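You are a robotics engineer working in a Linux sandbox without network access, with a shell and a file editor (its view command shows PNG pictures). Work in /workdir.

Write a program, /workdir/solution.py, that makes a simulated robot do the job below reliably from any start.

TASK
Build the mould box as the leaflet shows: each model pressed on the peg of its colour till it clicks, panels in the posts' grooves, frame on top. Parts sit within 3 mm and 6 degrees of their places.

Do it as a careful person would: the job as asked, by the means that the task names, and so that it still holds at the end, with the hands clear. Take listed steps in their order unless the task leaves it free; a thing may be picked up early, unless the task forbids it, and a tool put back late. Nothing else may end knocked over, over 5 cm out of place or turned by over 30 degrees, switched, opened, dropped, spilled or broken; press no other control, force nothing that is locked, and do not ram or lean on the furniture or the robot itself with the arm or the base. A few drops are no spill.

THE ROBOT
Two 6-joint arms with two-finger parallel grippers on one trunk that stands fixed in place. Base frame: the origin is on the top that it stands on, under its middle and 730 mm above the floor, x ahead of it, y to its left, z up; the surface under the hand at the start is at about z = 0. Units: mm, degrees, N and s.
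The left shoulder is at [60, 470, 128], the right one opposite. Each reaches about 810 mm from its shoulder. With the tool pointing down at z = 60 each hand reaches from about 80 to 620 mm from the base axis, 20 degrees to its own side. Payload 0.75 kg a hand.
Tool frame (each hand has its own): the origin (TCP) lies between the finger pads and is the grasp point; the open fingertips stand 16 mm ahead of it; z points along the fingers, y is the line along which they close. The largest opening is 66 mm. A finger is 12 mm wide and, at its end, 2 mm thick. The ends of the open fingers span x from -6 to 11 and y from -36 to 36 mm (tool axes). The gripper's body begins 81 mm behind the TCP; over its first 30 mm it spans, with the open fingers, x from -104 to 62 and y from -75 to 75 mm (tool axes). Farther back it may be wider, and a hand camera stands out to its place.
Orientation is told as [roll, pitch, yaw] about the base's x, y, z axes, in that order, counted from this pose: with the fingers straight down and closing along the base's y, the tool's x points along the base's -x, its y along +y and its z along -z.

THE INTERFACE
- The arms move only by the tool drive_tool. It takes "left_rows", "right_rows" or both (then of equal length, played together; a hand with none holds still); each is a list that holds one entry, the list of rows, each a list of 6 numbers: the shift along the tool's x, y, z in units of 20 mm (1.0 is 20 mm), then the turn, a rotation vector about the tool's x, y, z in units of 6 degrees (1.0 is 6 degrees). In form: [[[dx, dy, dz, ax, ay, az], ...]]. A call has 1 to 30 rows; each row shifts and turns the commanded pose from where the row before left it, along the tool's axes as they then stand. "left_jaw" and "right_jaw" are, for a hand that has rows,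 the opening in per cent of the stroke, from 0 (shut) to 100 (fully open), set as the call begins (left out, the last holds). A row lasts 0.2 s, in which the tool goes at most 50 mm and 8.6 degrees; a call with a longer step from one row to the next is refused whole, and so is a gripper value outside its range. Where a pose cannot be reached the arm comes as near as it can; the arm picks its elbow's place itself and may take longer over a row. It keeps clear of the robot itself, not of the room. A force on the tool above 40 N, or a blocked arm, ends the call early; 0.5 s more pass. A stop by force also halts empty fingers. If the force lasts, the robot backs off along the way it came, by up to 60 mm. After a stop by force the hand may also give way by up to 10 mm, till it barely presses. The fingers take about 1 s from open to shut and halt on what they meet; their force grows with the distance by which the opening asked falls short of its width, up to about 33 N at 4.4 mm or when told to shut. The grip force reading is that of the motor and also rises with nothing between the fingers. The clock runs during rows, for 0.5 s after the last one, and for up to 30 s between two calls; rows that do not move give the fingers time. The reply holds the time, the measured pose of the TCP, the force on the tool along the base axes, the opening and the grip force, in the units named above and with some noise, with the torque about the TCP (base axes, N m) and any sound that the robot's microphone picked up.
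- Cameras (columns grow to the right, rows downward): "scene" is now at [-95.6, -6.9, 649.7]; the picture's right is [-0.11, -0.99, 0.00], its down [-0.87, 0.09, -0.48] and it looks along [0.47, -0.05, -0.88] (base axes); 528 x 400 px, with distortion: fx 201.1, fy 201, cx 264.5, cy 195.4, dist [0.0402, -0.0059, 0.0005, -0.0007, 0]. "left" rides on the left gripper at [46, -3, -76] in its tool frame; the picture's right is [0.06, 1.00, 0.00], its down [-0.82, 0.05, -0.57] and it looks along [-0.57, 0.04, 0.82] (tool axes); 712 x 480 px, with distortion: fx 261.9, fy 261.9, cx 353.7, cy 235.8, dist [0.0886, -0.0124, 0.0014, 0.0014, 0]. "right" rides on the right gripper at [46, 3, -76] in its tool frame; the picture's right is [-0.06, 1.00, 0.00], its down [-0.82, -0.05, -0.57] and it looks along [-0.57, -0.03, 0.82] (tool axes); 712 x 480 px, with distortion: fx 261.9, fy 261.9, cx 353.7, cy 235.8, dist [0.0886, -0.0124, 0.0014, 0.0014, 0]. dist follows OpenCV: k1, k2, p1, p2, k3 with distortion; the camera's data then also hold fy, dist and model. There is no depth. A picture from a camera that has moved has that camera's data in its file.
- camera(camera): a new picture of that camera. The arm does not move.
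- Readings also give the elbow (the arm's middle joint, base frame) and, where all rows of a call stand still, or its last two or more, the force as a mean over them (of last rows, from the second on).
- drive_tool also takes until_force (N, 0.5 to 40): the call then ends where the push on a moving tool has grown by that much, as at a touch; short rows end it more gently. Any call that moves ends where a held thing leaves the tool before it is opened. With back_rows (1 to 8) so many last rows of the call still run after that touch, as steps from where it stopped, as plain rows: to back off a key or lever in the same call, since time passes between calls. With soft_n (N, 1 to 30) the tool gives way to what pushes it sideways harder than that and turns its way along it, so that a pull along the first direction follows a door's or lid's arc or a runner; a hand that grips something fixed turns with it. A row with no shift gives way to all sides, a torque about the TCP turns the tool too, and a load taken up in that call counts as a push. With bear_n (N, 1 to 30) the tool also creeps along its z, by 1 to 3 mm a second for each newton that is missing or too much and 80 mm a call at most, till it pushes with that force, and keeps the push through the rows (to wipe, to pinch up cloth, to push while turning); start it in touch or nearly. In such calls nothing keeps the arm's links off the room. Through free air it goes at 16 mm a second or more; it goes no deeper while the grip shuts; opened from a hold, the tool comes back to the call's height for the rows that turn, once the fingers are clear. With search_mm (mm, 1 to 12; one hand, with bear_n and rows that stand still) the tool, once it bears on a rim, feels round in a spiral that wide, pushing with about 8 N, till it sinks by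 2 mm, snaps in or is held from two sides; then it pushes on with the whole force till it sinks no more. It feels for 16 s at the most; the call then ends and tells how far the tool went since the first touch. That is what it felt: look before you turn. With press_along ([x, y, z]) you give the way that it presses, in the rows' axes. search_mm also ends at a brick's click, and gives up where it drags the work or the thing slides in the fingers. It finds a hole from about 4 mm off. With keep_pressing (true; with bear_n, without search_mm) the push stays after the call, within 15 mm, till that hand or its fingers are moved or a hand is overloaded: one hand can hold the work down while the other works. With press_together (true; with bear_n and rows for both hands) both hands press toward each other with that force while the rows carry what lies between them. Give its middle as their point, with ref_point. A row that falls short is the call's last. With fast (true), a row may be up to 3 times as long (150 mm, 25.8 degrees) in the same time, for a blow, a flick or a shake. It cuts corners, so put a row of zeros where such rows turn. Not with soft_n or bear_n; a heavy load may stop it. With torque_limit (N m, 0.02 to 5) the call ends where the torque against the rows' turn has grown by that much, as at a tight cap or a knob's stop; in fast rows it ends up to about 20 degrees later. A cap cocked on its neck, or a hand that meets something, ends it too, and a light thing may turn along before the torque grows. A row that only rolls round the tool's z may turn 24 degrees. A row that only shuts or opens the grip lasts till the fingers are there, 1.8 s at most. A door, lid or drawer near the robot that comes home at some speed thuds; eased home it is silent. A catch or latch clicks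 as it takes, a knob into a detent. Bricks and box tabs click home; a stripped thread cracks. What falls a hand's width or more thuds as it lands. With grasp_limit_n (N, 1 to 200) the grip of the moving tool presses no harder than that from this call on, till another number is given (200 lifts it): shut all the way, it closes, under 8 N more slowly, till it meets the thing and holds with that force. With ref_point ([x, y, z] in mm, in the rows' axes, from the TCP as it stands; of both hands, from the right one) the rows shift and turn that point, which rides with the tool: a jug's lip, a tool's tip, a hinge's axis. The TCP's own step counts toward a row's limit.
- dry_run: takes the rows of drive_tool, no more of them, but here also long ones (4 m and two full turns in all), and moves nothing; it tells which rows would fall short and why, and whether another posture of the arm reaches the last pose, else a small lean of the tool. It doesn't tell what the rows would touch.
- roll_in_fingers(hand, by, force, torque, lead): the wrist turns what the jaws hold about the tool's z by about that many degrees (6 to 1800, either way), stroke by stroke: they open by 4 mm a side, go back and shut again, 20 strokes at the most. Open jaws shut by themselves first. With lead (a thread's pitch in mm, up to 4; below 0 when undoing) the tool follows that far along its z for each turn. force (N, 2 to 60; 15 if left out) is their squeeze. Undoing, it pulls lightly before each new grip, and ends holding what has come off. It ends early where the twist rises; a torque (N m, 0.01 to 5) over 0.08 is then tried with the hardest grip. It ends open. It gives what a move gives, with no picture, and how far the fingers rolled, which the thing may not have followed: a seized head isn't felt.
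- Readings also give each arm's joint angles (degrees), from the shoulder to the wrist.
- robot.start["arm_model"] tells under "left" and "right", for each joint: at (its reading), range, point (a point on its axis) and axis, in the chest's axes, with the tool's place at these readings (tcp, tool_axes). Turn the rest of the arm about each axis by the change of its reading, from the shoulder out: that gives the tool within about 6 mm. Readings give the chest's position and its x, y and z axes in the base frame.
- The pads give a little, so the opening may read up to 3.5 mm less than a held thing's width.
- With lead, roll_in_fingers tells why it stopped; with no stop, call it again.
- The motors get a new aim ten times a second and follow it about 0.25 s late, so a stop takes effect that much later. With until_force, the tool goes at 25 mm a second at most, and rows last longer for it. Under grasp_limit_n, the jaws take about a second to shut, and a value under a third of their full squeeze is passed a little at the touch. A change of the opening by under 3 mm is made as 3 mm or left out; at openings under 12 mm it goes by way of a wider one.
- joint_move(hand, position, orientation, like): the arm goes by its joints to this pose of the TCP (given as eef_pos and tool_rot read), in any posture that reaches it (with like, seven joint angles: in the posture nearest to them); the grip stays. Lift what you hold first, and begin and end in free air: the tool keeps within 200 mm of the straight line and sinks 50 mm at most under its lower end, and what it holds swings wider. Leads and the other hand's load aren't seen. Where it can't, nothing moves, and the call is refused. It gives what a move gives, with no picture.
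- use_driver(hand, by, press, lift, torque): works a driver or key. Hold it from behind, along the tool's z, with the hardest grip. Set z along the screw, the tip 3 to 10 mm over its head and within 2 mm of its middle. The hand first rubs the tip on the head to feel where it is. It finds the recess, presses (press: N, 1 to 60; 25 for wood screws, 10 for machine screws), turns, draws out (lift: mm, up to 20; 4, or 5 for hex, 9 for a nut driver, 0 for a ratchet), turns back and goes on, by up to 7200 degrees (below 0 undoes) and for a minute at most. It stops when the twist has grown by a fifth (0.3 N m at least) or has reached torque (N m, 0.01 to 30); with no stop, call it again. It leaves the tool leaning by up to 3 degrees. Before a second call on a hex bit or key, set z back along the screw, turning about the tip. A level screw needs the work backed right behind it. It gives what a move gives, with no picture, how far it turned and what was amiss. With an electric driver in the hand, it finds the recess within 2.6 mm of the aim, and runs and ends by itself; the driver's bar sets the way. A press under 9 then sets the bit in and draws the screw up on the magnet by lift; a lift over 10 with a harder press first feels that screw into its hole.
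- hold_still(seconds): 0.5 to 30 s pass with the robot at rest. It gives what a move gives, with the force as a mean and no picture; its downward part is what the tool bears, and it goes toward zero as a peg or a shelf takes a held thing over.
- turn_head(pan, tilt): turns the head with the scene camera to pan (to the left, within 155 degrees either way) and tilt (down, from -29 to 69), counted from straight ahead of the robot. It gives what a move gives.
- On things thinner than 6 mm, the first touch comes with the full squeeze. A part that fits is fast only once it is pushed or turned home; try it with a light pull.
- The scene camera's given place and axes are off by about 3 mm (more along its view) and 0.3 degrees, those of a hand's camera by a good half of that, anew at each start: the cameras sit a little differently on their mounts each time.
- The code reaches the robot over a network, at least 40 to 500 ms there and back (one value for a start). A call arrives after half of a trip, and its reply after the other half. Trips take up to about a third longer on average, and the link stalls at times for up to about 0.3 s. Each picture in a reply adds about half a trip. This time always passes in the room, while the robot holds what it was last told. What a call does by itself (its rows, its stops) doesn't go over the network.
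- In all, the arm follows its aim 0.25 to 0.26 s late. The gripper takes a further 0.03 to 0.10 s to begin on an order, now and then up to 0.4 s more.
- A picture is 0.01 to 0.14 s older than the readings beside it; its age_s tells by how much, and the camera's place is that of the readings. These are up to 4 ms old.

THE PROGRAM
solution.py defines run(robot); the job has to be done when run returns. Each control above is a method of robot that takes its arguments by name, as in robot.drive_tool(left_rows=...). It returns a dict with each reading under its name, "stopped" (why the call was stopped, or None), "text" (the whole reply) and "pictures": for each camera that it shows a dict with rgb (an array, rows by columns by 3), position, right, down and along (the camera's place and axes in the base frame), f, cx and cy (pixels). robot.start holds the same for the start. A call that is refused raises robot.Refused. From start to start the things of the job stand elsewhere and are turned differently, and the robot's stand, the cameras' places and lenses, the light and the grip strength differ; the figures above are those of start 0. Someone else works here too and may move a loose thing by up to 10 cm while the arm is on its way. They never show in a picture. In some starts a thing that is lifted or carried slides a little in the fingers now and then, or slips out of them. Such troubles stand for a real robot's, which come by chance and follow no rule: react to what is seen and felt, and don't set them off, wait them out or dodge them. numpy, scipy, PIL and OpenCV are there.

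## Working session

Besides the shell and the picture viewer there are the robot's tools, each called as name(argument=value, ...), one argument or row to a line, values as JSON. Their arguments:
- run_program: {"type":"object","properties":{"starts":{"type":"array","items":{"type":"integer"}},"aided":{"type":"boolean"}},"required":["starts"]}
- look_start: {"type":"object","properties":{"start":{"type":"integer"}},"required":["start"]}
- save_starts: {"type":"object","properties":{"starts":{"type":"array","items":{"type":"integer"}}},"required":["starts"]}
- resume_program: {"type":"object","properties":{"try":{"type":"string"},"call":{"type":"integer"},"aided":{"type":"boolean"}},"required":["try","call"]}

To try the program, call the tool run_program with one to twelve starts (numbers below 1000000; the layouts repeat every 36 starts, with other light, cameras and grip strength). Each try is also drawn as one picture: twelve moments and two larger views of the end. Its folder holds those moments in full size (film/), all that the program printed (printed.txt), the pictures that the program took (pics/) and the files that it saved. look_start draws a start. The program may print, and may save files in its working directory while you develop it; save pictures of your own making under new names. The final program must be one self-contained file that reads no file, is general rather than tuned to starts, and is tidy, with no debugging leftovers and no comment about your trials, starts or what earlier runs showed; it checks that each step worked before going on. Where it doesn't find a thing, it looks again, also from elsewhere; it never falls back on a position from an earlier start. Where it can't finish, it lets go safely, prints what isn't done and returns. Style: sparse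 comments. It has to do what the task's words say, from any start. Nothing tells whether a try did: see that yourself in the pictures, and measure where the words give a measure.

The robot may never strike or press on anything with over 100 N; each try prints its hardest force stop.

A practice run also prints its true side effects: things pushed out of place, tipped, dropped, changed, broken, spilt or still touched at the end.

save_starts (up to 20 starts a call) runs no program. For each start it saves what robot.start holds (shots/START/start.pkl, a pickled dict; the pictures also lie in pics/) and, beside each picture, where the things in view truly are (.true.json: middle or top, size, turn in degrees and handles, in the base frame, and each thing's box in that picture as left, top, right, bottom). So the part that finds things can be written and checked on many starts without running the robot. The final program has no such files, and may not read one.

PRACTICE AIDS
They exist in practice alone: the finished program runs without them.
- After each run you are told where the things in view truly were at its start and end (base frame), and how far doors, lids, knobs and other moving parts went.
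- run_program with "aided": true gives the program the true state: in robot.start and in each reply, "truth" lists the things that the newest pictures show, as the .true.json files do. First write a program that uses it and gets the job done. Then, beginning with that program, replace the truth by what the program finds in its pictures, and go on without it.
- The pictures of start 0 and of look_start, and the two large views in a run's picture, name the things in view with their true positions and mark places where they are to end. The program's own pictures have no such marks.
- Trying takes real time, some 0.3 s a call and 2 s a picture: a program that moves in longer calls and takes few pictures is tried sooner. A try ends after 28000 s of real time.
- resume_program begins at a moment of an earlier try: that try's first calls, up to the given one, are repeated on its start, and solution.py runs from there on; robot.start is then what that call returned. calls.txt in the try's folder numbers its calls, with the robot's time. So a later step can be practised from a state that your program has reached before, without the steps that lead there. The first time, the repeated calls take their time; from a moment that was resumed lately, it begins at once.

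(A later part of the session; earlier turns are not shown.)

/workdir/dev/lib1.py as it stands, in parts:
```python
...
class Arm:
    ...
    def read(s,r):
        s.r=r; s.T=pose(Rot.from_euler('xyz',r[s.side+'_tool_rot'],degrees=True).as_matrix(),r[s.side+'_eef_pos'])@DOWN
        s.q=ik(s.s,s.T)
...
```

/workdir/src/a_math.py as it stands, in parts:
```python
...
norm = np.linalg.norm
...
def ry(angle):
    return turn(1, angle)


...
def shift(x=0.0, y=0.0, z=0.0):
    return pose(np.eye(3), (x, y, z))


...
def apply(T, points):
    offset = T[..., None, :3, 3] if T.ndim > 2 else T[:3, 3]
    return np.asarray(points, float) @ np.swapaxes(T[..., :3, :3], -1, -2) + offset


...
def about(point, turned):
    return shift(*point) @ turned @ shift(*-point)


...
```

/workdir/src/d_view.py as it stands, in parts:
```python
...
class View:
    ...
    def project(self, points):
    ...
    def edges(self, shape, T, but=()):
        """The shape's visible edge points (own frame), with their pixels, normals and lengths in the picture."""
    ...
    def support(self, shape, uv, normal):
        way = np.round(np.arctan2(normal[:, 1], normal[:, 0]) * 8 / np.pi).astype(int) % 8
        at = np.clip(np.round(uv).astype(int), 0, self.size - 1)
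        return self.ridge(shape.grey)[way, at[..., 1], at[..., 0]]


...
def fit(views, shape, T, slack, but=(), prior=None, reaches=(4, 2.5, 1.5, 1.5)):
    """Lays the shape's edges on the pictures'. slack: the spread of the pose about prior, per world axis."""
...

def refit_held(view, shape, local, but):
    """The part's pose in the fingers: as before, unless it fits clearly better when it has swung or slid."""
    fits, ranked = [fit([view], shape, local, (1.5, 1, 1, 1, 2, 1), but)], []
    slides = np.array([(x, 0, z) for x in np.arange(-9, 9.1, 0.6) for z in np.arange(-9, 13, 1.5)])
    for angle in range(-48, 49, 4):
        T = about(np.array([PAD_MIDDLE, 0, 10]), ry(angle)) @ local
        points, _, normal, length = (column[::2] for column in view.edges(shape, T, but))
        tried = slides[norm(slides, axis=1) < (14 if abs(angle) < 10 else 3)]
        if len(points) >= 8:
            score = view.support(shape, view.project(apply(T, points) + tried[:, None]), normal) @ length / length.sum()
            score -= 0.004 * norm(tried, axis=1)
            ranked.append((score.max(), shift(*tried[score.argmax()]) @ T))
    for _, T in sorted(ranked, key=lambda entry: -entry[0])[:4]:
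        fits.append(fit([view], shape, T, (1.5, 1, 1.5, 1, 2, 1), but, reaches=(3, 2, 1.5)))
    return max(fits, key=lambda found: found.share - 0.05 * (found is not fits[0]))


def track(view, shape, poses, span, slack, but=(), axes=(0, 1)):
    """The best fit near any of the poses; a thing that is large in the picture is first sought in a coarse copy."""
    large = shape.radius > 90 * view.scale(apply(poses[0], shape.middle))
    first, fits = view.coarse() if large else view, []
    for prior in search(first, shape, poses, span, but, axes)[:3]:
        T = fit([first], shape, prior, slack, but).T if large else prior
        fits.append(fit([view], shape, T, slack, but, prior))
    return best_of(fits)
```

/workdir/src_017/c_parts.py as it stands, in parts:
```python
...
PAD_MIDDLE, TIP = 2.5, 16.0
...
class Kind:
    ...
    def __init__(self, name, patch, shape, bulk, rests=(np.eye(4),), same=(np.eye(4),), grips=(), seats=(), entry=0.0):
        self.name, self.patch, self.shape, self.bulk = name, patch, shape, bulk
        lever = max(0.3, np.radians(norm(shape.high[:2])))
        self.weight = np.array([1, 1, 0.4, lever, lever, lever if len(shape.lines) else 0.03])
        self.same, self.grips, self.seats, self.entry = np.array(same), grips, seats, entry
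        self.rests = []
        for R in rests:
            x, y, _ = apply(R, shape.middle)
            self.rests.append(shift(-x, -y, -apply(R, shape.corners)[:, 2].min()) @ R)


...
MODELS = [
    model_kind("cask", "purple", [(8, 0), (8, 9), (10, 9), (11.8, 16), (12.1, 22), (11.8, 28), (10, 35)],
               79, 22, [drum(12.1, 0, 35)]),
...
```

```bash
cd /workdir && cat src/h_work.py; cat dev/build.py dev/tail.py
```

```text
# ---------------------------------------------------------------- the job

EVEN = (1, 1, 1, 0.5, 0.5, 0.5)


class Job(Table):
    def travel(self, arm, goal, opening=None):
        space, load = self.space(arm), None
        widest = max(arm.opening, opening or 0)
        if arm.held:
            points = np.vstack([arm.held.kind.shape.lines[:, :3], arm.held.kind.shape.corners])
            points = apply(arm.held.local, points[::len(points) // 60 + 1])
            load, widest = np.c_[points, np.full(len(points), 2.0)], arm.held.gripped
        up, over = space.above(arm.T, widest, load), space.above(goal, widest, load)
        route = space.route(inverse(arm.sign, up), inverse(arm.sign, over), widest, load)
        arm.parked = False
        if opening is not None and opening > arm.opening:
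            arm.follow([line(arm.sign, arm.T, up)])
            arm.follow([route, line(arm.sign, over, goal)], opening)
        else:
            arm.follow([line(arm.sign, arm.T, up), route, line(arm.sign, over, goal)], opening)

    def park(self, arm):
        if not arm.parked:
            self.travel(arm, shift(300, -470 * arm.sign, 220) @ DOWN)
            arm.parked = True

    def use(self, sign):
        arm, other = sorted(self.arms, key=lambda arm: arm.sign != sign)
        self.park(other)
        return arm

    def look_round(self, tries=3):
        """Surveys the table with the arms out of the way, from other head angles too if something is missing."""
        for arm in self.arms:
            self.park(arm)
        for pan, tilt in [(0, 60), (-14, 52), (14, 67)][:tries]:
            self.robot.turn_head(pan=pan, tilt=tilt)
            self.survey()
            if all(len(self.of_kind(kind)) >= max(len(kind.seats), 1) for kind in [BASE, RACK, FRAME, POST] + MODELS):
                break

    def calibrate(self, arm, marks):
        """Learns the arm's joint offsets and its camera's seat from views of things whose shapes are known."""
        self.use(arm.sign)
        places, sightings, taken, space = {mark: mark.T for mark in marks}, [], [], self.space(arm)
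        options = {mark: [option for distance in (115, 165) for option in
                          zip(*space.viewpoints(mark.middle, distance, (0, 18, 34, 48), 35))] for mark in marks}
        for mark in [marks[i] for i in (0, 0, 1, 1, 1, 0, 0, 0, 1, 1)]:
            if not options[mark]:
                continue

            def worth(option):
                T, q = option
                novelty = min([norm((q - other) * [0.7, 1, 1, 0.8, 1, 0.45]) for other in taken], default=T[2, 3] / 2)
                return min(novelty, 110) - 0.12 * abs(q - arm.q).max() - 1.1 * max(0, angle_between(T[:3, 2], (0, 0, -1)) - 20)

            T, q = max(options[mark], key=worth)
            taken.append(q)
            self.travel(arm, T, 66)
            view = self.look(arm)
            try:
                found = self.seek(view, mark, 40 if len(sightings) < 2 else 20, UNCALIBRATED)
            except Lost:
                continue
            weight = inv(np.linalg.cholesky(found.spread + np.diag(np.repeat([0.3, 0.1], 3) ** 2)))
            sightings.append((mark, arm.reading, inv(view.T) @ found.T, weight))
            arm.offsets, arm.mount, solved, misses = calibration(arm, sightings, places)
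            note("calibration", arm.side, mark.kind.name, arm.offsets, untwist(inv(arm.nominal_mount) @ arm.mount), misses, [T[:3, 3] for T in solved.values()])  # DBG
            for thing, T in solved.items():
                thing.put(T)
            if len(sightings) >= 7:
                break
        if len(sightings) < 5 or np.sort(misses)[-2] > 4:
            raise Lost(f"the {arm.side} arm's views don't agree")
        arm.calibrated = True

    def view_of(self, thing, shun, distance=75, arms=None):
        """Brings a hand's camera to look at the thing, from another side than the postures in shun."""
        options = []
        for arm in arms or self.arms:
            target = thing.middle
            for T, q in zip(*self.space(arm).viewpoints(target, distance + thing.kind.shape.radius, (0, 18, 34, 48))):
                cost = angle_between(T[:3, 2], (0, 0, -1)) / 14 + abs(q[5]) / 120 + abs(q - arm.q).max() / 200 + arm.parked
                cost += norm(target[:2] - (60, -470 * arm.sign)) / 150 + max(0, 1 - within_limits(q) / 15)
                options.append((cost + sum(4 * (norm(q - other) < 70) for other in shun), arm, T, q))
        if not options:
            raise Lost(f"no hand can get a view of the {thing.kind.name}")
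        _, arm, T, q = min(options, key=lambda option: option[0])
        shun.append(q)
        self.travel(self.use(arm.sign), T, 66)
        return self.look(arm)

    def study(self, thing):
        shun = []
        for _ in range(2):
            try:
                return self.sight(self.view_of(thing, shun), thing)
            except Lost as trouble:
                failure = trouble
        self.phantoms.append(thing.middle[:2])
        self.things.remove(thing)
        raise failure

    def plan(self, thing):
        kind, arm = thing.kind, thing.holder
        planner = Planner(kind, [self.space(each, thing) for each in self.arms])
        source = planner.holding(arm.sign, thing.T, arm.T) if arm in self.arms else planner.table(thing.T, 40)
        taken = [other.seat for other in self.of_kind(kind)]
        seats = {i: self.base.T @ T for i, T in enumerate(kind.seats) if i not in taken}
        carry = planner.plan(thing.T, source, seats, self.free_spots(thing))
        note("plan", kind.name, carry.cost, carry.sign, carry.seat, carry.goal[:3, 3], "lean", angle_between((thing.T @ carry.hold)[:3, 2], (0, 0, -1)), angle_between((carry.goal @ carry.hold)[:3, 2], (0, 0, -1)))  # DBG
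        if not np.isfinite(carry.cost):
            raise Trouble(f"no way to bring the {kind.name} to its place")
        return carry

    def pick(self, thing, carry):
        arm, before = self.use(carry.sign), thing.T
        self.travel(arm, thing.T @ carry.hold @ BACKED, carry.grip.opening)
        self.sight(self.look(arm), thing)
        off = change(before @ carry.hold, thing.T @ carry.hold)
        if norm(off[:3]) > 12 or norm(off[3:]) > 12:
            raise Trouble(f"the {thing.kind.name} has moved")
        goal, pads = thing.T @ carry.hold, (PAD_MIDDLE, 0, 8)
        arm.glide(goal @ shift(z=-7), pads, EVEN, pace=10)
        arm.settle(goal, pads, EVEN, 0.9)
        arm.jaws(0)
        note("gripped", arm.width, carry.grip.width, untwist(inv(goal) @ arm.T))  # DBG
        if abs(arm.width + 1.2 - carry.grip.width) > 3.5:
            arm.jaws(carry.grip.opening)
            thing.studied = thing.holder is not None
            raise Trouble(f"the fingers missed the {thing.kind.name}")
        slid = untwist(inv(arm.T) @ goal) * [1, 0, 1, 0, 1, 0]
        thing.holder, thing.local, thing.gripped, thing.seat = arm, twist(slid) @ inv(carry.hold), arm.width, None
        arm.held, thing.taken = thing, thing.local
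        arm.glide(shift(z=24) @ arm.T, pads, thing.kind.weight, pace=6)
        return arm

    def check_hold(self, view, arm):
        """Measures how the part sits in the fingers."""
        thing, own = arm.held, view.counted_from(arm.T)
        shape = thing.kind.shape
        found = fit([own], shape, thing.local, HELD, [thing], thing.taken)
        if found.share < SURE:
            poses = [about(np.array([PAD_MIDDLE, 0, 8]), ry(a)) @ thing.local for a in range(-32, 33, 4)]
            found = best_of([found, track(own, shape, poses, 14, HELD, [thing], (0, 2))])
        show(own, "held " + thing.kind.name, shape, found, [thing], untwist(found.T @ inv(thing.local)))  # DBG
        if found.share < 0.33:
            raise Trouble(f"can't see how the {thing.kind.name} sits in the fingers")
        thing.local = found.T
        self.furnish(view, [arm])

    def see_base(self, view):
        """The base's pose as this picture has it, which also takes up what the calibration leaves."""
        base, slack = self.base, (4, 4, 1.5, 0.5, 0.5, 1.5)
        shape, but = self.assembly(base)
        found = best_of([fit([view], shape, base.T, slack, but), track(view, shape, [base.T], 8, slack, but)])
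        show(view, "base", shape, found, but, change(base.T, found.T))  # DBG
        if found.share < FAIR:
            raise Lost("the base isn't where it was")
        base.put(levelled(found.T, BASE_TOP))
        return found.T

    def line_up(self, arm, place):
        """Holds the part just over its seat, by sight; returns the seat's pose."""
        thing = arm.held
        kind = thing.kind
        for last in (False, False, True):
            view = self.look(arm)
            self.check_hold(view, arm)
            seat = self.see_base(view) @ place
            over = shift(z=kind.entry + 3) @ seat
            off = change(over, thing.T)
            note("line up", off)  # DBG
            if last or norm(off * kind.weight) < 1.8:
                break
            arm.settle(over @ inv(thing.local), thing.local[:3, 3], kind.weight, 1.2)
        return seat

    def work_in(self, arm, place):
        """Rubs the part round on its seat, pressing lightly, till it sinks in; returns the seat's pose."""
        thing = arm.held
        kind = thing.kind
        weight = np.r_[1, 1, 1, 0.25, 0.25, kind.weight[5]]
        for _ in range(3):
            seat = self.line_up(arm, place)
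            checkpoint(self, kind)  # DBG
            depth = -0.5
            for radius in (1.2, 1.8, 2.4, 1.6, 2.0):
                goal = shift(z=kind.entry - depth - 2.8) @ seat @ inv(thing.local)
                arm.glide(goal, thing.local[:3, 3], weight, 3.5, radius * (depth < 2), free=False)
                depth = max(kind.entry - change(seat, thing.T)[2], -0.5)
                note("rubbed", radius, depth, change(seat, thing.T), arm.force, arm.clicked)  # DBG
                if depth > 3.6:
                    return seat
            arm.glide(shift(z=depth + 4) @ arm.T, thing.local[:3, 3], kind.weight)
        raise Trouble(f"the {kind.name} won't enter its seat")

    def insert(self, arm, index):
        thing = arm.held
        kind, place = thing.kind, thing.kind.seats[index]

        def height():
            return change(seat, thing.T)[2]

        def watch():  # DBG
            view = self.look(arm)  # DBG
            self.check_hold(view, arm)  # DBG
            note("seen", change(self.see_base(view) @ place, thing.T))  # DBG

        arm.clicked = False
        seat = self.work_in(arm, place)
        seat = shift(*change(seat, thing.T)[:2]) @ seat
        arm.glide(shift(z=-1.5) @ seat @ inv(thing.local), thing.local[:3, 3], kind.weight, 6, free=False)
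        note("lowered", change(seat, thing.T), arm.force, arm.clicked)  # DBG
        watch()  # DBG
        for force in (5, 10, 15, 20, 25, 30):
            if arm.clicked or kind not in MODELS and height() < 1.2 and force > 5:
                break
            arm.bear(shift(z=-0.5) @ arm.T, thing.local[:3, 3], force)
            note("bear", force, change(seat, thing.T), arm.force, arm.clicked)  # DBG
        arm.send([arm.q], free=False)
        watch()  # DBG
        thing.seat = index
        self.let_go(arm, self.base.T @ place, self.base)
        view = self.look(arm)
        seat = self.see_base(view) @ place
        found = fit([view], kind.shape, seat, (2, 2, 3, 3, 3, 3), [thing])
        show(view, "seated " + kind.name, kind.shape, found, [thing], change(seat, found.T))  # DBG

    def let_go(self, arm, T, holder=None):
        thing, arm.held = arm.held, None
        thing.put(T, holder)
        arm.jaws(min(thing.gripped + 14, 66))
        arm.glide(shift(z=34) @ arm.T, (0, 0, 0), EVEN, pace=9)

    def set_down(self, arm, goal):
        thing = arm.held
        self.check_hold(self.look(arm), arm)
        tool, foot = goal @ inv(thing.local), apply(thing.local, thing.kind.shape.middle)
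        arm.settle(shift(z=3) @ tool, foot, thing.kind.weight, 1)
        arm.glide(shift(z=-1.5) @ tool, foot, thing.kind.weight, pace=2.5, free=False)
        note("set down", change(goal, thing.T), arm.force)  # DBG
        arm.send([arm.q], free=False)
        self.let_go(arm, goal)
        self.sight(self.look(arm), thing)

    def deliver(self, arm, carry):
        thing = arm.held
        if carry.seat is None:
            self.travel(arm, shift(z=22) @ carry.goal @ inv(thing.local))
            return self.set_down(arm, carry.goal)
        seat = self.base.T @ thing.kind.seats[carry.seat]
        thing.local, thing.taken = (T @ inv(carry.goal) @ seat for T in (thing.local, thing.taken))
        self.travel(arm, shift(z=thing.kind.entry + 20) @ seat @ inv(thing.local))
        self.insert(arm, carry.seat)

    def advance(self, kind):
        """Takes one part of this kind a step nearer to its seat."""
        waiting = [thing for thing in self.of_kind(kind) if thing.seat is None]
        if not waiting:
            raise Lost(f"no {kind.name} is in sight")
        thing = max(waiting, key=lambda thing: (thing.holder in self.arms, thing.studied and not thing.holder, abs(thing.middle[1])))
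        if thing.holder in self.arms:
            return self.deliver(thing.holder, self.plan(thing))
        if not thing.studied and not thing.holder:
            self.study(thing)
        carry = self.plan(thing)
        self.deliver(self.pick(thing, carry), carry)

    def seated(self, kind):
        return sum(thing.seat is not None for thing in self.of_kind(kind))

    def prepare(self):
        self.look_round()
        for arm, kind in zip(self.arms, (FRAME, RACK)):
            for _ in range(3):
                if not arm.calibrated:
                    try:
                        self.calibrate(arm, [self.base, self.of_kind(kind)[0]][::arm.sign])
                    except Lost as trouble:
                        print(trouble)
                        self.look_round()

    def build(self):
        if not resumed(self):  # DBG
          self.prepare()
        for kind in MODELS + [POST, LONG, SHORT, FRAME]:
            if kind.name.split()[0] in str(SKIP):  # DBG
                continue  # DBG
            for _ in range(6 + 3 * len(kind.seats)):
                if self.seated(kind) == len(kind.seats):
                    break
                checkpoint(self, kind)  # DBG
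                try:
                    self.advance(kind)
                except Trouble as trouble:
                    print(trouble)
                    failed(self, trouble)  # DBG
                    if isinstance(trouble, Dropped):
                        for arm in self.arms:
                            if arm.held:
                                self.things.remove(arm.held)
                                arm.held = None
                    if isinstance(trouble, (Lost, Dropped)):
                        self.look_round()
        for arm in self.arms:
            self.park(arm)


def run(robot):
    Job(robot).build()
import sys,glob
# build.py final | build.py KEY=VALUE ...
text=''.join(open(f).read().rstrip('\n')+'\n\n\n' for f in sorted(glob.glob('/workdir/src/*.py'))).rstrip('\n')+'\n'
if sys.argv[1:]==['final']:
    text=''.join(l for l in text.splitlines(True) if not l.rstrip().endswith('# DBG')).replace('          self.prepare()','        self.prepare()')
else:
    o=dict(RESUME='None',SKIP='None',STOP_AT='None',MAX_FAILS='6',WATCHDOG='2400'); o.update(a.split('=') for a in sys.argv[1:])
    text+=open('/workdir/dev/tail.py').read()+''.join(f'{k} = {v if v.isdigit() or v=="None" else repr(v)}\n' for k,v in o.items())
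open('/workdir/solution.py','w').write(text); compile(text,'solution.py','exec'); print(len(text.splitlines()),'lines')


# ======== development only
import os as _os, threading as _th, pickle as _pk, time as _tm, traceback as _tb
np.set_printoptions(precision=2, suppress=True, linewidth=200)
_S = dict(t=0.0, n=0, pic=0, truth=None, fails=0, log=None, shown=0)


def _fmt(a):
    if isinstance(a, float):
        return f"{a:.2f}"
    if isinstance(a, (list, tuple)):
        return "[" + ", ".join(map(_fmt, a)) + "]"
    return str(a)


def note(*a):
    if _S["log"] is None:
        _S["log"] = open("log.txt", "w")
    _S["log"].write(f"{_S['n']:4d} {_S['t']:6.1f} " + " ".join(map(_fmt, a)) + "\n")
    _S["log"].flush()


def trace(arm, reply, n):
    extra = [l for l in reply["text"].split("\n") if not any(l.startswith(k) for k in ("time", "left_", "right_", "left joints", "right joints", "chest", "head"))]
    note("   .", arm.side[0], n, arm.T[:3, 3].round(1), "F", arm.force, "w", arm.width, reply["stopped"] or "", *extra)


def lags(arm, lag, way, steps, free, posture):
    _pk.dump((arm.sign, _S["n"], arm.reading, lag, way, steps.sum(0), steps[-1], free, posture - arm.q, arm.bias.copy(), arm.play.copy(), arm.force), _S.setdefault("lags", None) or _S.__setitem__("lags", open("lags.pkl", "wb")) or _S["lags"])
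    _S["lags"].flush()
    note("   . short", posture - arm.q, "way", way.astype(int), "cart", change(arm.T, forward(arm.sign, posture)))


def show(view, name, shape, found, but, *more):
    _S["shown"] += 1
    note("fit", _S["shown"], name, found.share, round(found.length), found.T[:3, 3], *more)
    uv = view.edges(shape, found.T, but)[1] if found.length else np.zeros((0, 2))
    _pk.dump((_S["n"], _S["cam"], name, found.share, uv), open(f"fit{_S['shown']:03d}.pkl", "wb"))


def check(job):
    names = {"base": "mould base", "post": "corner post", "frame": "tie frame", "long panel": "long side panel", "short panel": "short side panel", "leaflet": "mould box leaflet"}
    out = []
    for thing in job.things:
        true = [t for t in _S["truth"] or [] if t["name"] in (names.get(thing.kind.name, thing.kind.name), "model " + thing.kind.name)]
        d = min([norm(np.array(t["centre"][:2]) - thing.middle[:2]) for t in true], default=-1)
        out.append(f"{thing.kind.name}{thing.middle.round()}{heading(thing.T[:3, 0]):.0f}:{d:.0f}")
    note("world", *out)


class _Stop(Exception):
    pass


_KINDS = {k.name: k for k in MODELS + [BASE, POST, FRAME, LEAFLET, LONG, SHORT, RACK]}


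class _Saver(_pk.Pickler):
    def persistent_id(self, o):
        if isinstance(o, Kind):
            return "kind:" + o.name
        if isinstance(o, _Spy):
            return "robot"
        if isinstance(o, type) and o in (Job, Arm, Thing):
            return "class:" + o.__name__

    def reducer_override(self, o):
        if isinstance(o, (Job, Arm, Thing)):
            return object.__new__, (type(o),), o.__dict__
        return NotImplemented


def _load(robot):
    class Loader(_pk.Unpickler):
        def persistent_load(self, key):
            return robot if key == "robot" else _KINDS[key[5:]] if key.startswith("kind") else globals()[key[6:]]
    path, n = RESUME.split(":")
    _S["n"] = int(n)
    job = Loader(open(f"/workdir/runs/{path}/state{n}.pkl", "rb")).load()
    job.robot = robot
    return job


def resumed(job):
    return RESUME is not None


def checkpoint(job, kind):
    note("==", kind.name)
    with open(f"state{_S['n']}.pkl", "wb") as f:
        _Saver(f).dump(job)
    if kind.name == STOP_AT:
        raise _Stop


def failed(job, trouble):
    note("!! TROUBLE", type(trouble).__name__, trouble)
    _S["fails"] += 1
    if _S["fails"] >= MAX_FAILS:
        raise _Stop


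class _Spy:
    def __init__(self, robot):
        self.robot, self.start, self.Refused = robot, robot.start, robot.Refused
        self.file = open("replies.pkl", "wb")
        _pk.dump(dict(robot.start), self.file)

    def __getattr__(self, name):
        def call(**k):
            reply = getattr(self.robot, name)(**k)
            _S["n"] += 1
            _S["t"] = reply.get("time", _S["t"])
            if name == "camera":
                _S["cam"] = k["camera"]
                _S["truth"] = reply.get("truth")
            light = dict(reply)
            light["pictures"] = {c: {**p, "rgb": None} for c, p in reply.get("pictures", {}).items()}
            _pk.dump((name, k, light), self.file)
            self.file.flush()
            return reply
        return call


_run = run


def run(robot):
    def bite():
        print("WATCHDOG", flush=True)
        _os._exit(3)
    timer = _th.Timer(WATCHDOG, bite)
    timer.daemon = True
    timer.start()
    began = _tm.time()
    try:
        _load(_Spy(robot)).build() if RESUME else _run(_Spy(robot))
    except _Stop:
        print("stopped early")
    except Exception:
        note(_tb.format_exc())
        print(_tb.format_exc()[-700:])
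    print("calls", _S["n"], "sim", _S["t"], "real", round(_tm.time() - began), "cpu", round(_tm.process_time()))
```

View /workdir/start0/pics/000_scene.png

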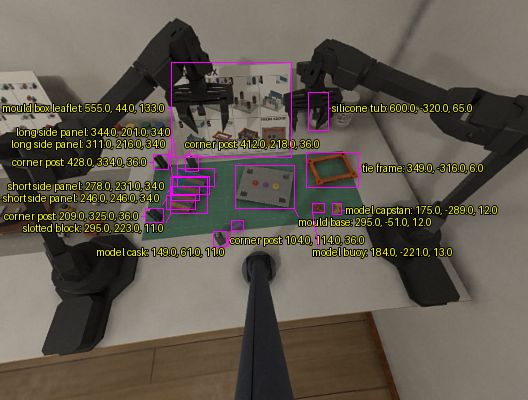

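```bash
cd /workdir && python3 - <<'EOF'
import re
def sub(f,a,b,n=1):
    s=open(f).read(); assert s.count(a)>=1,(f,a); open(f,'w').write(s.replace(a,b) if n==0 else s.replace(a,b,n))
c='src/c_parts.py'
sub(c,"(12.1, 22), (11.8, 28), (10, 35)]","(12.1, 22), (11.6, 28), (10.3, 33.5), (9.2, 35)]")
sub(c,"lever = max(0.3, np.radians(norm(shape.high[:2])))","lever = max(0.5, np.radians(norm(shape.high[:2])))")
d='src/d_view.py'
s=open(d).read()
i=s.index("def refit_held"); j=s.index("def track(")
s=s[:i]+'''def refit_held(view, shape, local, prior, slack, but):
    """The part's pose in the fingers, and whether it has left its prior, as it fits clearly better swung or slid."""
    stayed, fits, ranked = fit([view], shape, local, slack, but, prior), [], []
    slides = np.array([(x, 0, z) for x in np.arange(-9, 9.1, 0.6) for z in np.arange(-9, 13, 1.5)])
    for angle in range(-48, 49, 4):
        T = about(np.array([PAD_MIDDLE, 0, 10]), ry(angle)) @ local
        points, _, normal, length = (column[::2] for column in view.edges(shape, T, but))
        tried = slides[norm(slides, axis=1) < (14 if abs(angle) < 10 else 3)]
        if len(points) >= 8:
            score = view.support(shape, view.project(apply(T, points) + tried[:, None]), normal) @ length / length.sum()
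            score -= 0.004 * norm(tried, axis=1)
            ranked.append((score.max(), shift(*tried[score.argmax()]) @ T))
    for _, T in sorted(ranked, key=lambda entry: -entry[0])[:4]:
        fits.append(fit([view], shape, T, (1.5, 1, 1.5, 1, 2, 1), but, reaches=(3, 2, 1.5)))

    def worth(found):
        gone = norm(apply(found.T, shape.middle) - apply(stayed.T, shape.middle))
        return found.share - (found is not stayed) * (0.05 + 0.012 * min(gone, 10))

    found = max([stayed] + fits, key=worth)
    return found, found is not stayed


'''+s[j:]
open(d,'w').write(s)
EOF
sed -n 1,200p dev/mock.py | head -150; cat dev/ih3.py | head -50
```

```text
import sys,runpy,time
sys.path.insert(0,'/workdir/dev')
from plantest import *
COL={'base':(112,112,114),'post':(50,53,58),'cask':(95,70,135),'buoy':(135,50,45),'capstan':(140,122,55),'long panel':(45,78,100),'short panel':(45,78,100),'frame':(145,72,40),'slotted block':(125,98,65),'leaflet':(150,150,150)}
def facets(h):
    H=ConvexHull(h); return h[H.simplices],H.equations[:,:3]
_F={}
def render(cam,pic,items):
    k=2; w,h=pic['rgb'].shape[1::-1]; im=np.full((h*k,w*k,3),160,np.uint8); back=inv(cam)
    def poly(P,c):
        p=apply(back,P); out=[]
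        for a,b in zip(p,np.roll(p,-1,0)):
            if a[2]>10: out.append(a)
            if (a[2]>10)!=(b[2]>10): out.append(a+(b-a)*(10-a[2])/(b[2]-a[2]))
        if len(out)<3: return
        p=np.array(out); uv=((p[:,:2]/p[:,2:]*[pic['f'],pic['fy']]+[pic['cx'],pic['cy']])+.5)*k-.5
        cv2.fillConvexPoly(im,(np.clip(uv,-3e4,3e4)*16).astype(np.int32),tuple(map(float,c)),cv2.LINE_8,4)
    poly(np.c_[rectangle(180,330,270,0),np.zeros(4)],(75,115,95))
    todo=[]
    for layer,T,hull,c in items:
        key=id(hull)
        if key not in _F: _F[key]=(hull,*facets(hull))
        _,tri,n=_F[key]; tri=tri@T[:3,:3].T+T[:3,3]; n=n@T[:3,:3].T
        d=norm(tri.mean((0,1))-cam[:3,3]); vis=((cam[:3,3]-tri[:,0])*n).sum(1)>0
        for t,m in zip(tri[vis],n[vis]): todo.append(((layer,m[2]>.9 if layer==0 else 0,-d),t,np.array(c)*(.72+.28*m@[.25,.35,.9])))
    for _,t,c in sorted(todo,key=lambda e:e[0]): poly(t,c)
    im=cv2.resize(im,(w,h),interpolation=cv2.INTER_AREA)+np.random.normal(0,1.2,(h,w,3))
    return np.clip(im,0,255).astype(np.uint8)
DISCS=[(np.vstack([circle(12,z,24,x)[:,:3] for z in(0,.4)]),COL[n]) for x,n in((-38,'buoy'),(0,'cask'),(38,'capstan'))]
FLOOR=block(-95,95,-75,75,-15,-10); lean=ry(26.5)
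BARS=[apply(lean,block(-.5,0,*e)) for e in[(y-1.5,y+1.5,14,276) for y in(-101,1,102)]+[(-200,200,144.5,147.5),(-194,-106,34,106)]]
class Robot:
    class Refused(Exception): pass
    def __init__(s,st,faults=''):
        s.first,_=start(st%36); s.W=world(st%36); s.rng=np.random.default_rng(st); s.faults=faults; s.t=0; s.n=0; s.text=''
        s.A={}
        for h,sg in(('left',-1),('right',1)):
            T=pose(Rotation.from_euler('xyz',s.first[h+'_tool_rot'],degrees=True).as_matrix(),s.first[h+'_eef_pos'])@DOWN
            s.A[h]=dict(sg=sg,C=T,q=inverse(sg,T),off=s.rng.normal(size=6)*[1,1,1,1.5,1.5,2.5],nom=inv(T)@camera_pose(s.first['pictures'][h]),err=twist(s.rng.normal(size=6)*[1.5,1.5,1.5,.15,.15,.15]),w=66.,held=None)
        s.base=[w for w in s.W if w[0] is BASE][0]
        s.start=s.reply(); s.start['pictures']={c:s.shot(c) for c in('scene','left','right')}
    def true(s,a): return forward(a['sg'],a['q']+a['off'])
    def shot(s,c):
        pic=dict(s.first['pictures'][c]); pic['dist']=np.zeros(5); items=[]
        if c=='scene': cam=camera_pose(pic)
        else:
            a=s.A[c]; T=forward(a['sg'],a['q'])@a['nom']; cam=s.true(a)@a['nom']@a['err']
            pic.update(position=T[:3,3],right=T[:3,0],down=T[:3,1],along=T[:3,2]); items+=[(4,s.true(a),h,(35,35,35)) for h in finger_shape(max(a['w'],0)).hulls]
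        for k,T,_ in s.W:
            items+=[(0 if k in(BASE,LEAFLET,RACK) else 2,T,h,COL[k.name]) for h in k.shape.hulls]
            if k is BASE: items+=[(-1,T,FLOOR,(95,95,95))]+[(1,T,h,c) for h,c in DISCS]
            if k is LEAFLET: items+=[(1,T,h,(70,70,70)) for h in BARS]
        pic['rgb']=render(cam,pic,items); return pic
    def reply(s,stopped=None):
        r=dict(time=round(s.t,1),stopped=stopped,text=s.text,pictures={},heard='snap' if s.text else None); s.text=''
        for h,a in s.A.items():
            T=forward(a['sg'],a['q']); r[h+'_eef_pos']=list(T[:3,3].round(1)); r[h+'_tool_rot']=list(Rotation.from_matrix((T@DOWN)[:3,:3]).as_euler('xyz',degrees=True).round(1))
            r[h+'_force']=[0,0,0]; r[h+'_joint angles']=list(np.insert(a['q'],2,0).round(1)); r[h+'_grip_width']=a['w']
        return r
    def sunk(s,w):
        k,T,_=w; b=inv(s.base[1]); low=apply(T,k.shape.corners)[:,2].min()
        for S in k.seats:
            d=apply(b@T,k.shape.middle)-apply(S,k.shape.middle)
            if norm(d[:2])<1.3: return -d[2],True
            if norm(d[:2])<9: return k.entry-d[2],False
        return -low,False
    def step(s,a):
        c=inverse(a['sg'],a['C']); _,_,el,_,wr,tl=links(a['sg'],c)
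        c=c-(SAG.T*[np.degrees(jacobian(a['sg'],c,T[:3,3])[2])/1000 for T in(el,wr,tl,tl@shift(100))]).sum(0)*1.03
        assert within_limits(c)>-9,('limit',c)
        old=a['q']; a['q']=np.clip(old,c-PLAY*1.03,c+PLAY*1.03)+s.rng.normal(size=6)*.01
        if a['held'] and not a.get('fresh'):
            w,local=a['held']; k=w[0]; T=s.true(a)@local; b=s.base[1]
            foot=lambda T:apply(T,k.shape.middle)-[0,0,1]*np.array(k.shape.middle) if k not in MODELS else T[:3,3]
            ds=[foot(T)-foot(b@S) for S in k.seats]; d=min(ds,key=lambda d:norm(d[:2])); fix=np.zeros(3)
            if norm(d[:2])<9 and d[2]<k.entry:
                if norm(d[:2])<.8 and d[2]<k.entry-.3: a['in']=True
                if a.get('in'):
                    fix=-d*[1,1,d[2]<0]
                    if k in MODELS and d[2]<-4: s.text='snap'
                else: fix[2]=k.entry-d[2]
            else:
                a['in']=False; fix[2]=max(0,-apply(T,k.shape.corners)[:,2].min())
            if fix.any():
                J=jacobian(a['sg'],a['q']+a['off'],foot(T))[:3]; C=np.diag(np.array([1,1e-3 if norm(fix)<4 else 1,1,1,1,.1])/STIFFNESS)
                a['q']=a['q']+C@J.T@np.linalg.solve(J@C@J.T,fix)
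        if a['held']: a['held'][0][1]=s.true(a)@a['held'][1]
    def drive_tool(s,**k):
        s.n+=1; s.t+=.7; stopped=None
        for h,a in s.A.items():
            rows=k.get(h+'_rows',[[]])[0]; assert len(rows)<=30; a['rows']=len(rows); a['T0']=s.true(a)
            if h+'_jaw' in k:
                assert 0<=k[h+'_jaw']<=100.0001
                a['w']=k[h+'_jaw']*.66; a['held']=None; T=s.true(a)
                if a['w']==0:
                    for w in s.W:
                        p=apply(inv(w[1])@T,[2.5,0,11])
                        if w[0].grips and Bulk(w[0].bulk).gap(p[None,None],np.zeros(1))[0]<2:
                            g=min(((norm(change(S@g.T,inv(w[1])@T)),i,S@g.T,g) for i,(S,g) in enumerate(itertools.product(w[0].same,w[0].grips))))
                            e=untwist(inv(T)@w[1]@g[2]); 
                            if w[0] not in MODELS: w[1]=T@twist(e*[1,0,1,0,1,0])@inv(g[2])
                            a['held']=(w,inv(T)@w[1]); a['w']=g[3].width-1; a['fresh']=True; break
            if 'bear_n' in k and rows and a['held']:
                w,local=a['held']; b=s.base[1]
                S=min(w[0].seats,key=lambda S:norm(apply(inv(b)@w[1],w[0].shape.middle)-apply(S,w[0].shape.middle)))
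                w[1]=shift(*(apply(b@S,w[0].shape.middle)-apply(w[1],w[0].shape.middle)))@w[1]; a['q']=inverse(a['sg'],w[1]@inv(local))-a['off']; s.text='sound: click'; rows=[]
            for row in rows:
                d=np.array(row)*ROW; assert norm(d[:3])<=50 and norm(d[3:])<=8.6,d
                a['C']=a['C']@twist(d); s.t+=.2; s.step(a)
            if rows and h+'_jaw' not in k: a['fresh']=False
            if a['held'] and len(rows)>8:
                w,local=a['held']
                if 's' in s.faults and s.rng.random()<.15: print('MOCK slide',w[0].name); a['held']=(w,shift(s.rng.normal()*2,0,4)@ry(s.rng.normal()*4)@local); s.step(a)
                if 'd' in s.faults and s.rng.random()<.1:
                    B=Bulk(bulk(s.W,w)+PLINTHS)
                    for _ in range(200):
                        p=w[1][:3,3]*[1,1,0]+s.rng.normal(size=3)*[50,50,0]
                        if B.gap(p[None,None]+[0,0,8],np.array([w[0].shape.radius]))[0]>0: break
                    w[1]=shift(*p)@rz(s.rng.random()*360)@w[0].rests[0 if w[0] in MODELS else -1]; a['held']=None; a['w']=0; stopped='the held thing left'; print('MOCK drop',w[0].name,p)
            if 'm' in s.faults and len(rows)>8 and s.rng.random()<.02:
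                loose=[w for w in s.W if w[0] in MODELS+[POST,FRAME,BASE] and not any(b['held'] and b['held'][0] is w for b in s.A.values()) and (w is s.base or norm(w[1][:2,3]-s.base[1][:2,3])>100)]
                w=loose[s.rng.integers(len(loose))]; fam=[v for v in s.W if v is w or w is s.base and norm(v[1][:2,3]-w[1][:2,3])<90 and not any(b['held'] and b['held'][0] is v for b in s.A.values())]
                B=Bulk(MAST+PLINTHS+SURROUNDINGS+[p for v in s.W if not any(v is f for f in fam) for p in moved(v[1],v[0].bulk)])
                for _ in range(30):
                    M=shift(*s.rng.uniform(-70,70,2))
                    if B.gap(apply(M@w[1],w[0].shape.corners)[None],np.zeros(1))[0]>15:
                        for v in fam: v[1]=M@v[1]
                        print('MOCK move',w[0].name,M[:2,3]); break
        return s.reply(stopped)
    def joint_move(s,hand,position,orientation,like=None):
        a=s.A[hand]; a['C']=pose(Rotation.from_euler('xyz',orientation,degrees=True).as_matrix(),position)@DOWN; a['rows']=9; s.step(a); return s.reply()
    def hold_still(s,seconds): return s.reply()
    def turn_head(s,pan,tilt): return s.reply()
    def camera(s,camera):
        s.n+=1; p=s.shot(camera); cv2.imwrite(f'pics/{s.n:03d}_{camera}.png',p['rgb'][...,::-1]); return {'pictures':{camera:p}}
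if __name__=='__main__':
    st=int(sys.argv[1]); d=f'/tmp/mock{st}'; os.system(f'rm -rf {d}; mkdir -p {d}/pics'); os.chdir(d)
    r=Robot(st,''.join(sys.argv[2:])); runpy.run_path('/workdir/solution.py')['run'](r)
    for k,T,_ in r.W:
        if k.seats: print(k.name,min(norm(apply(inv(r.base[1])@T,k.shape.middle)-apply(S,k.shape.middle)) for S in k.seats).round(1),end='; ')
from core import *
import time
C=pickle.load(open('inhand.pkl','rb'))
K={k.name:k for k in MODELS+[POST,FRAME,LONG,SHORT]}
rng=np.random.default_rng(0); last=None; t0=time.time(); bad=0; n=0
for c in C:
    k=K[c['kind']]; v=View(c['pic'],c['T']@c['mount'],c['white']); v.blockers=[(0,finger_shape(c['width']),c['T'])]; v=v.in_hand(c['T'])
    first=(c['run'],c['pick'])!=last; last=(c['run'],c['pick'])
    if first: local=c['taken']
    f=refit_held(v,k.shape,local,()); d=untwist(f.T@inv(local)); dm=apply(f.T,k.shape.middle)-apply(local,k.shape.middle); local=f.T
    tilt=angle_between((c['T']@f.T)[:3,2],(0,0,1)); n+=1
    if first:
        outs=[]
        for s in ([4,0,0],[0,0,5],[-3,0,-3],[0,0,-6]):
            g=refit_held(v,k.shape,shift(*s)@f.T,()); outs.append((apply(g.T,k.shape.middle)-apply(f.T,k.shape.middle))[[0,2]].round(1))
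        print(c['run'][4:],c['call'],c['kind'],'%.2f'%f.share,dm,'%.1f'%d[4],'tilt %.1f'%tilt,c['truth']['tilt'],'| slid',*outs)
    elif abs(tilt-c['truth']['tilt'])>3: print('     BAD',c['call'],'%.2f'%f.share,dm,'tilt %.1f'%tilt,c['truth']['tilt']); bad+=1
print(bad,n,time.time()-t0)
```

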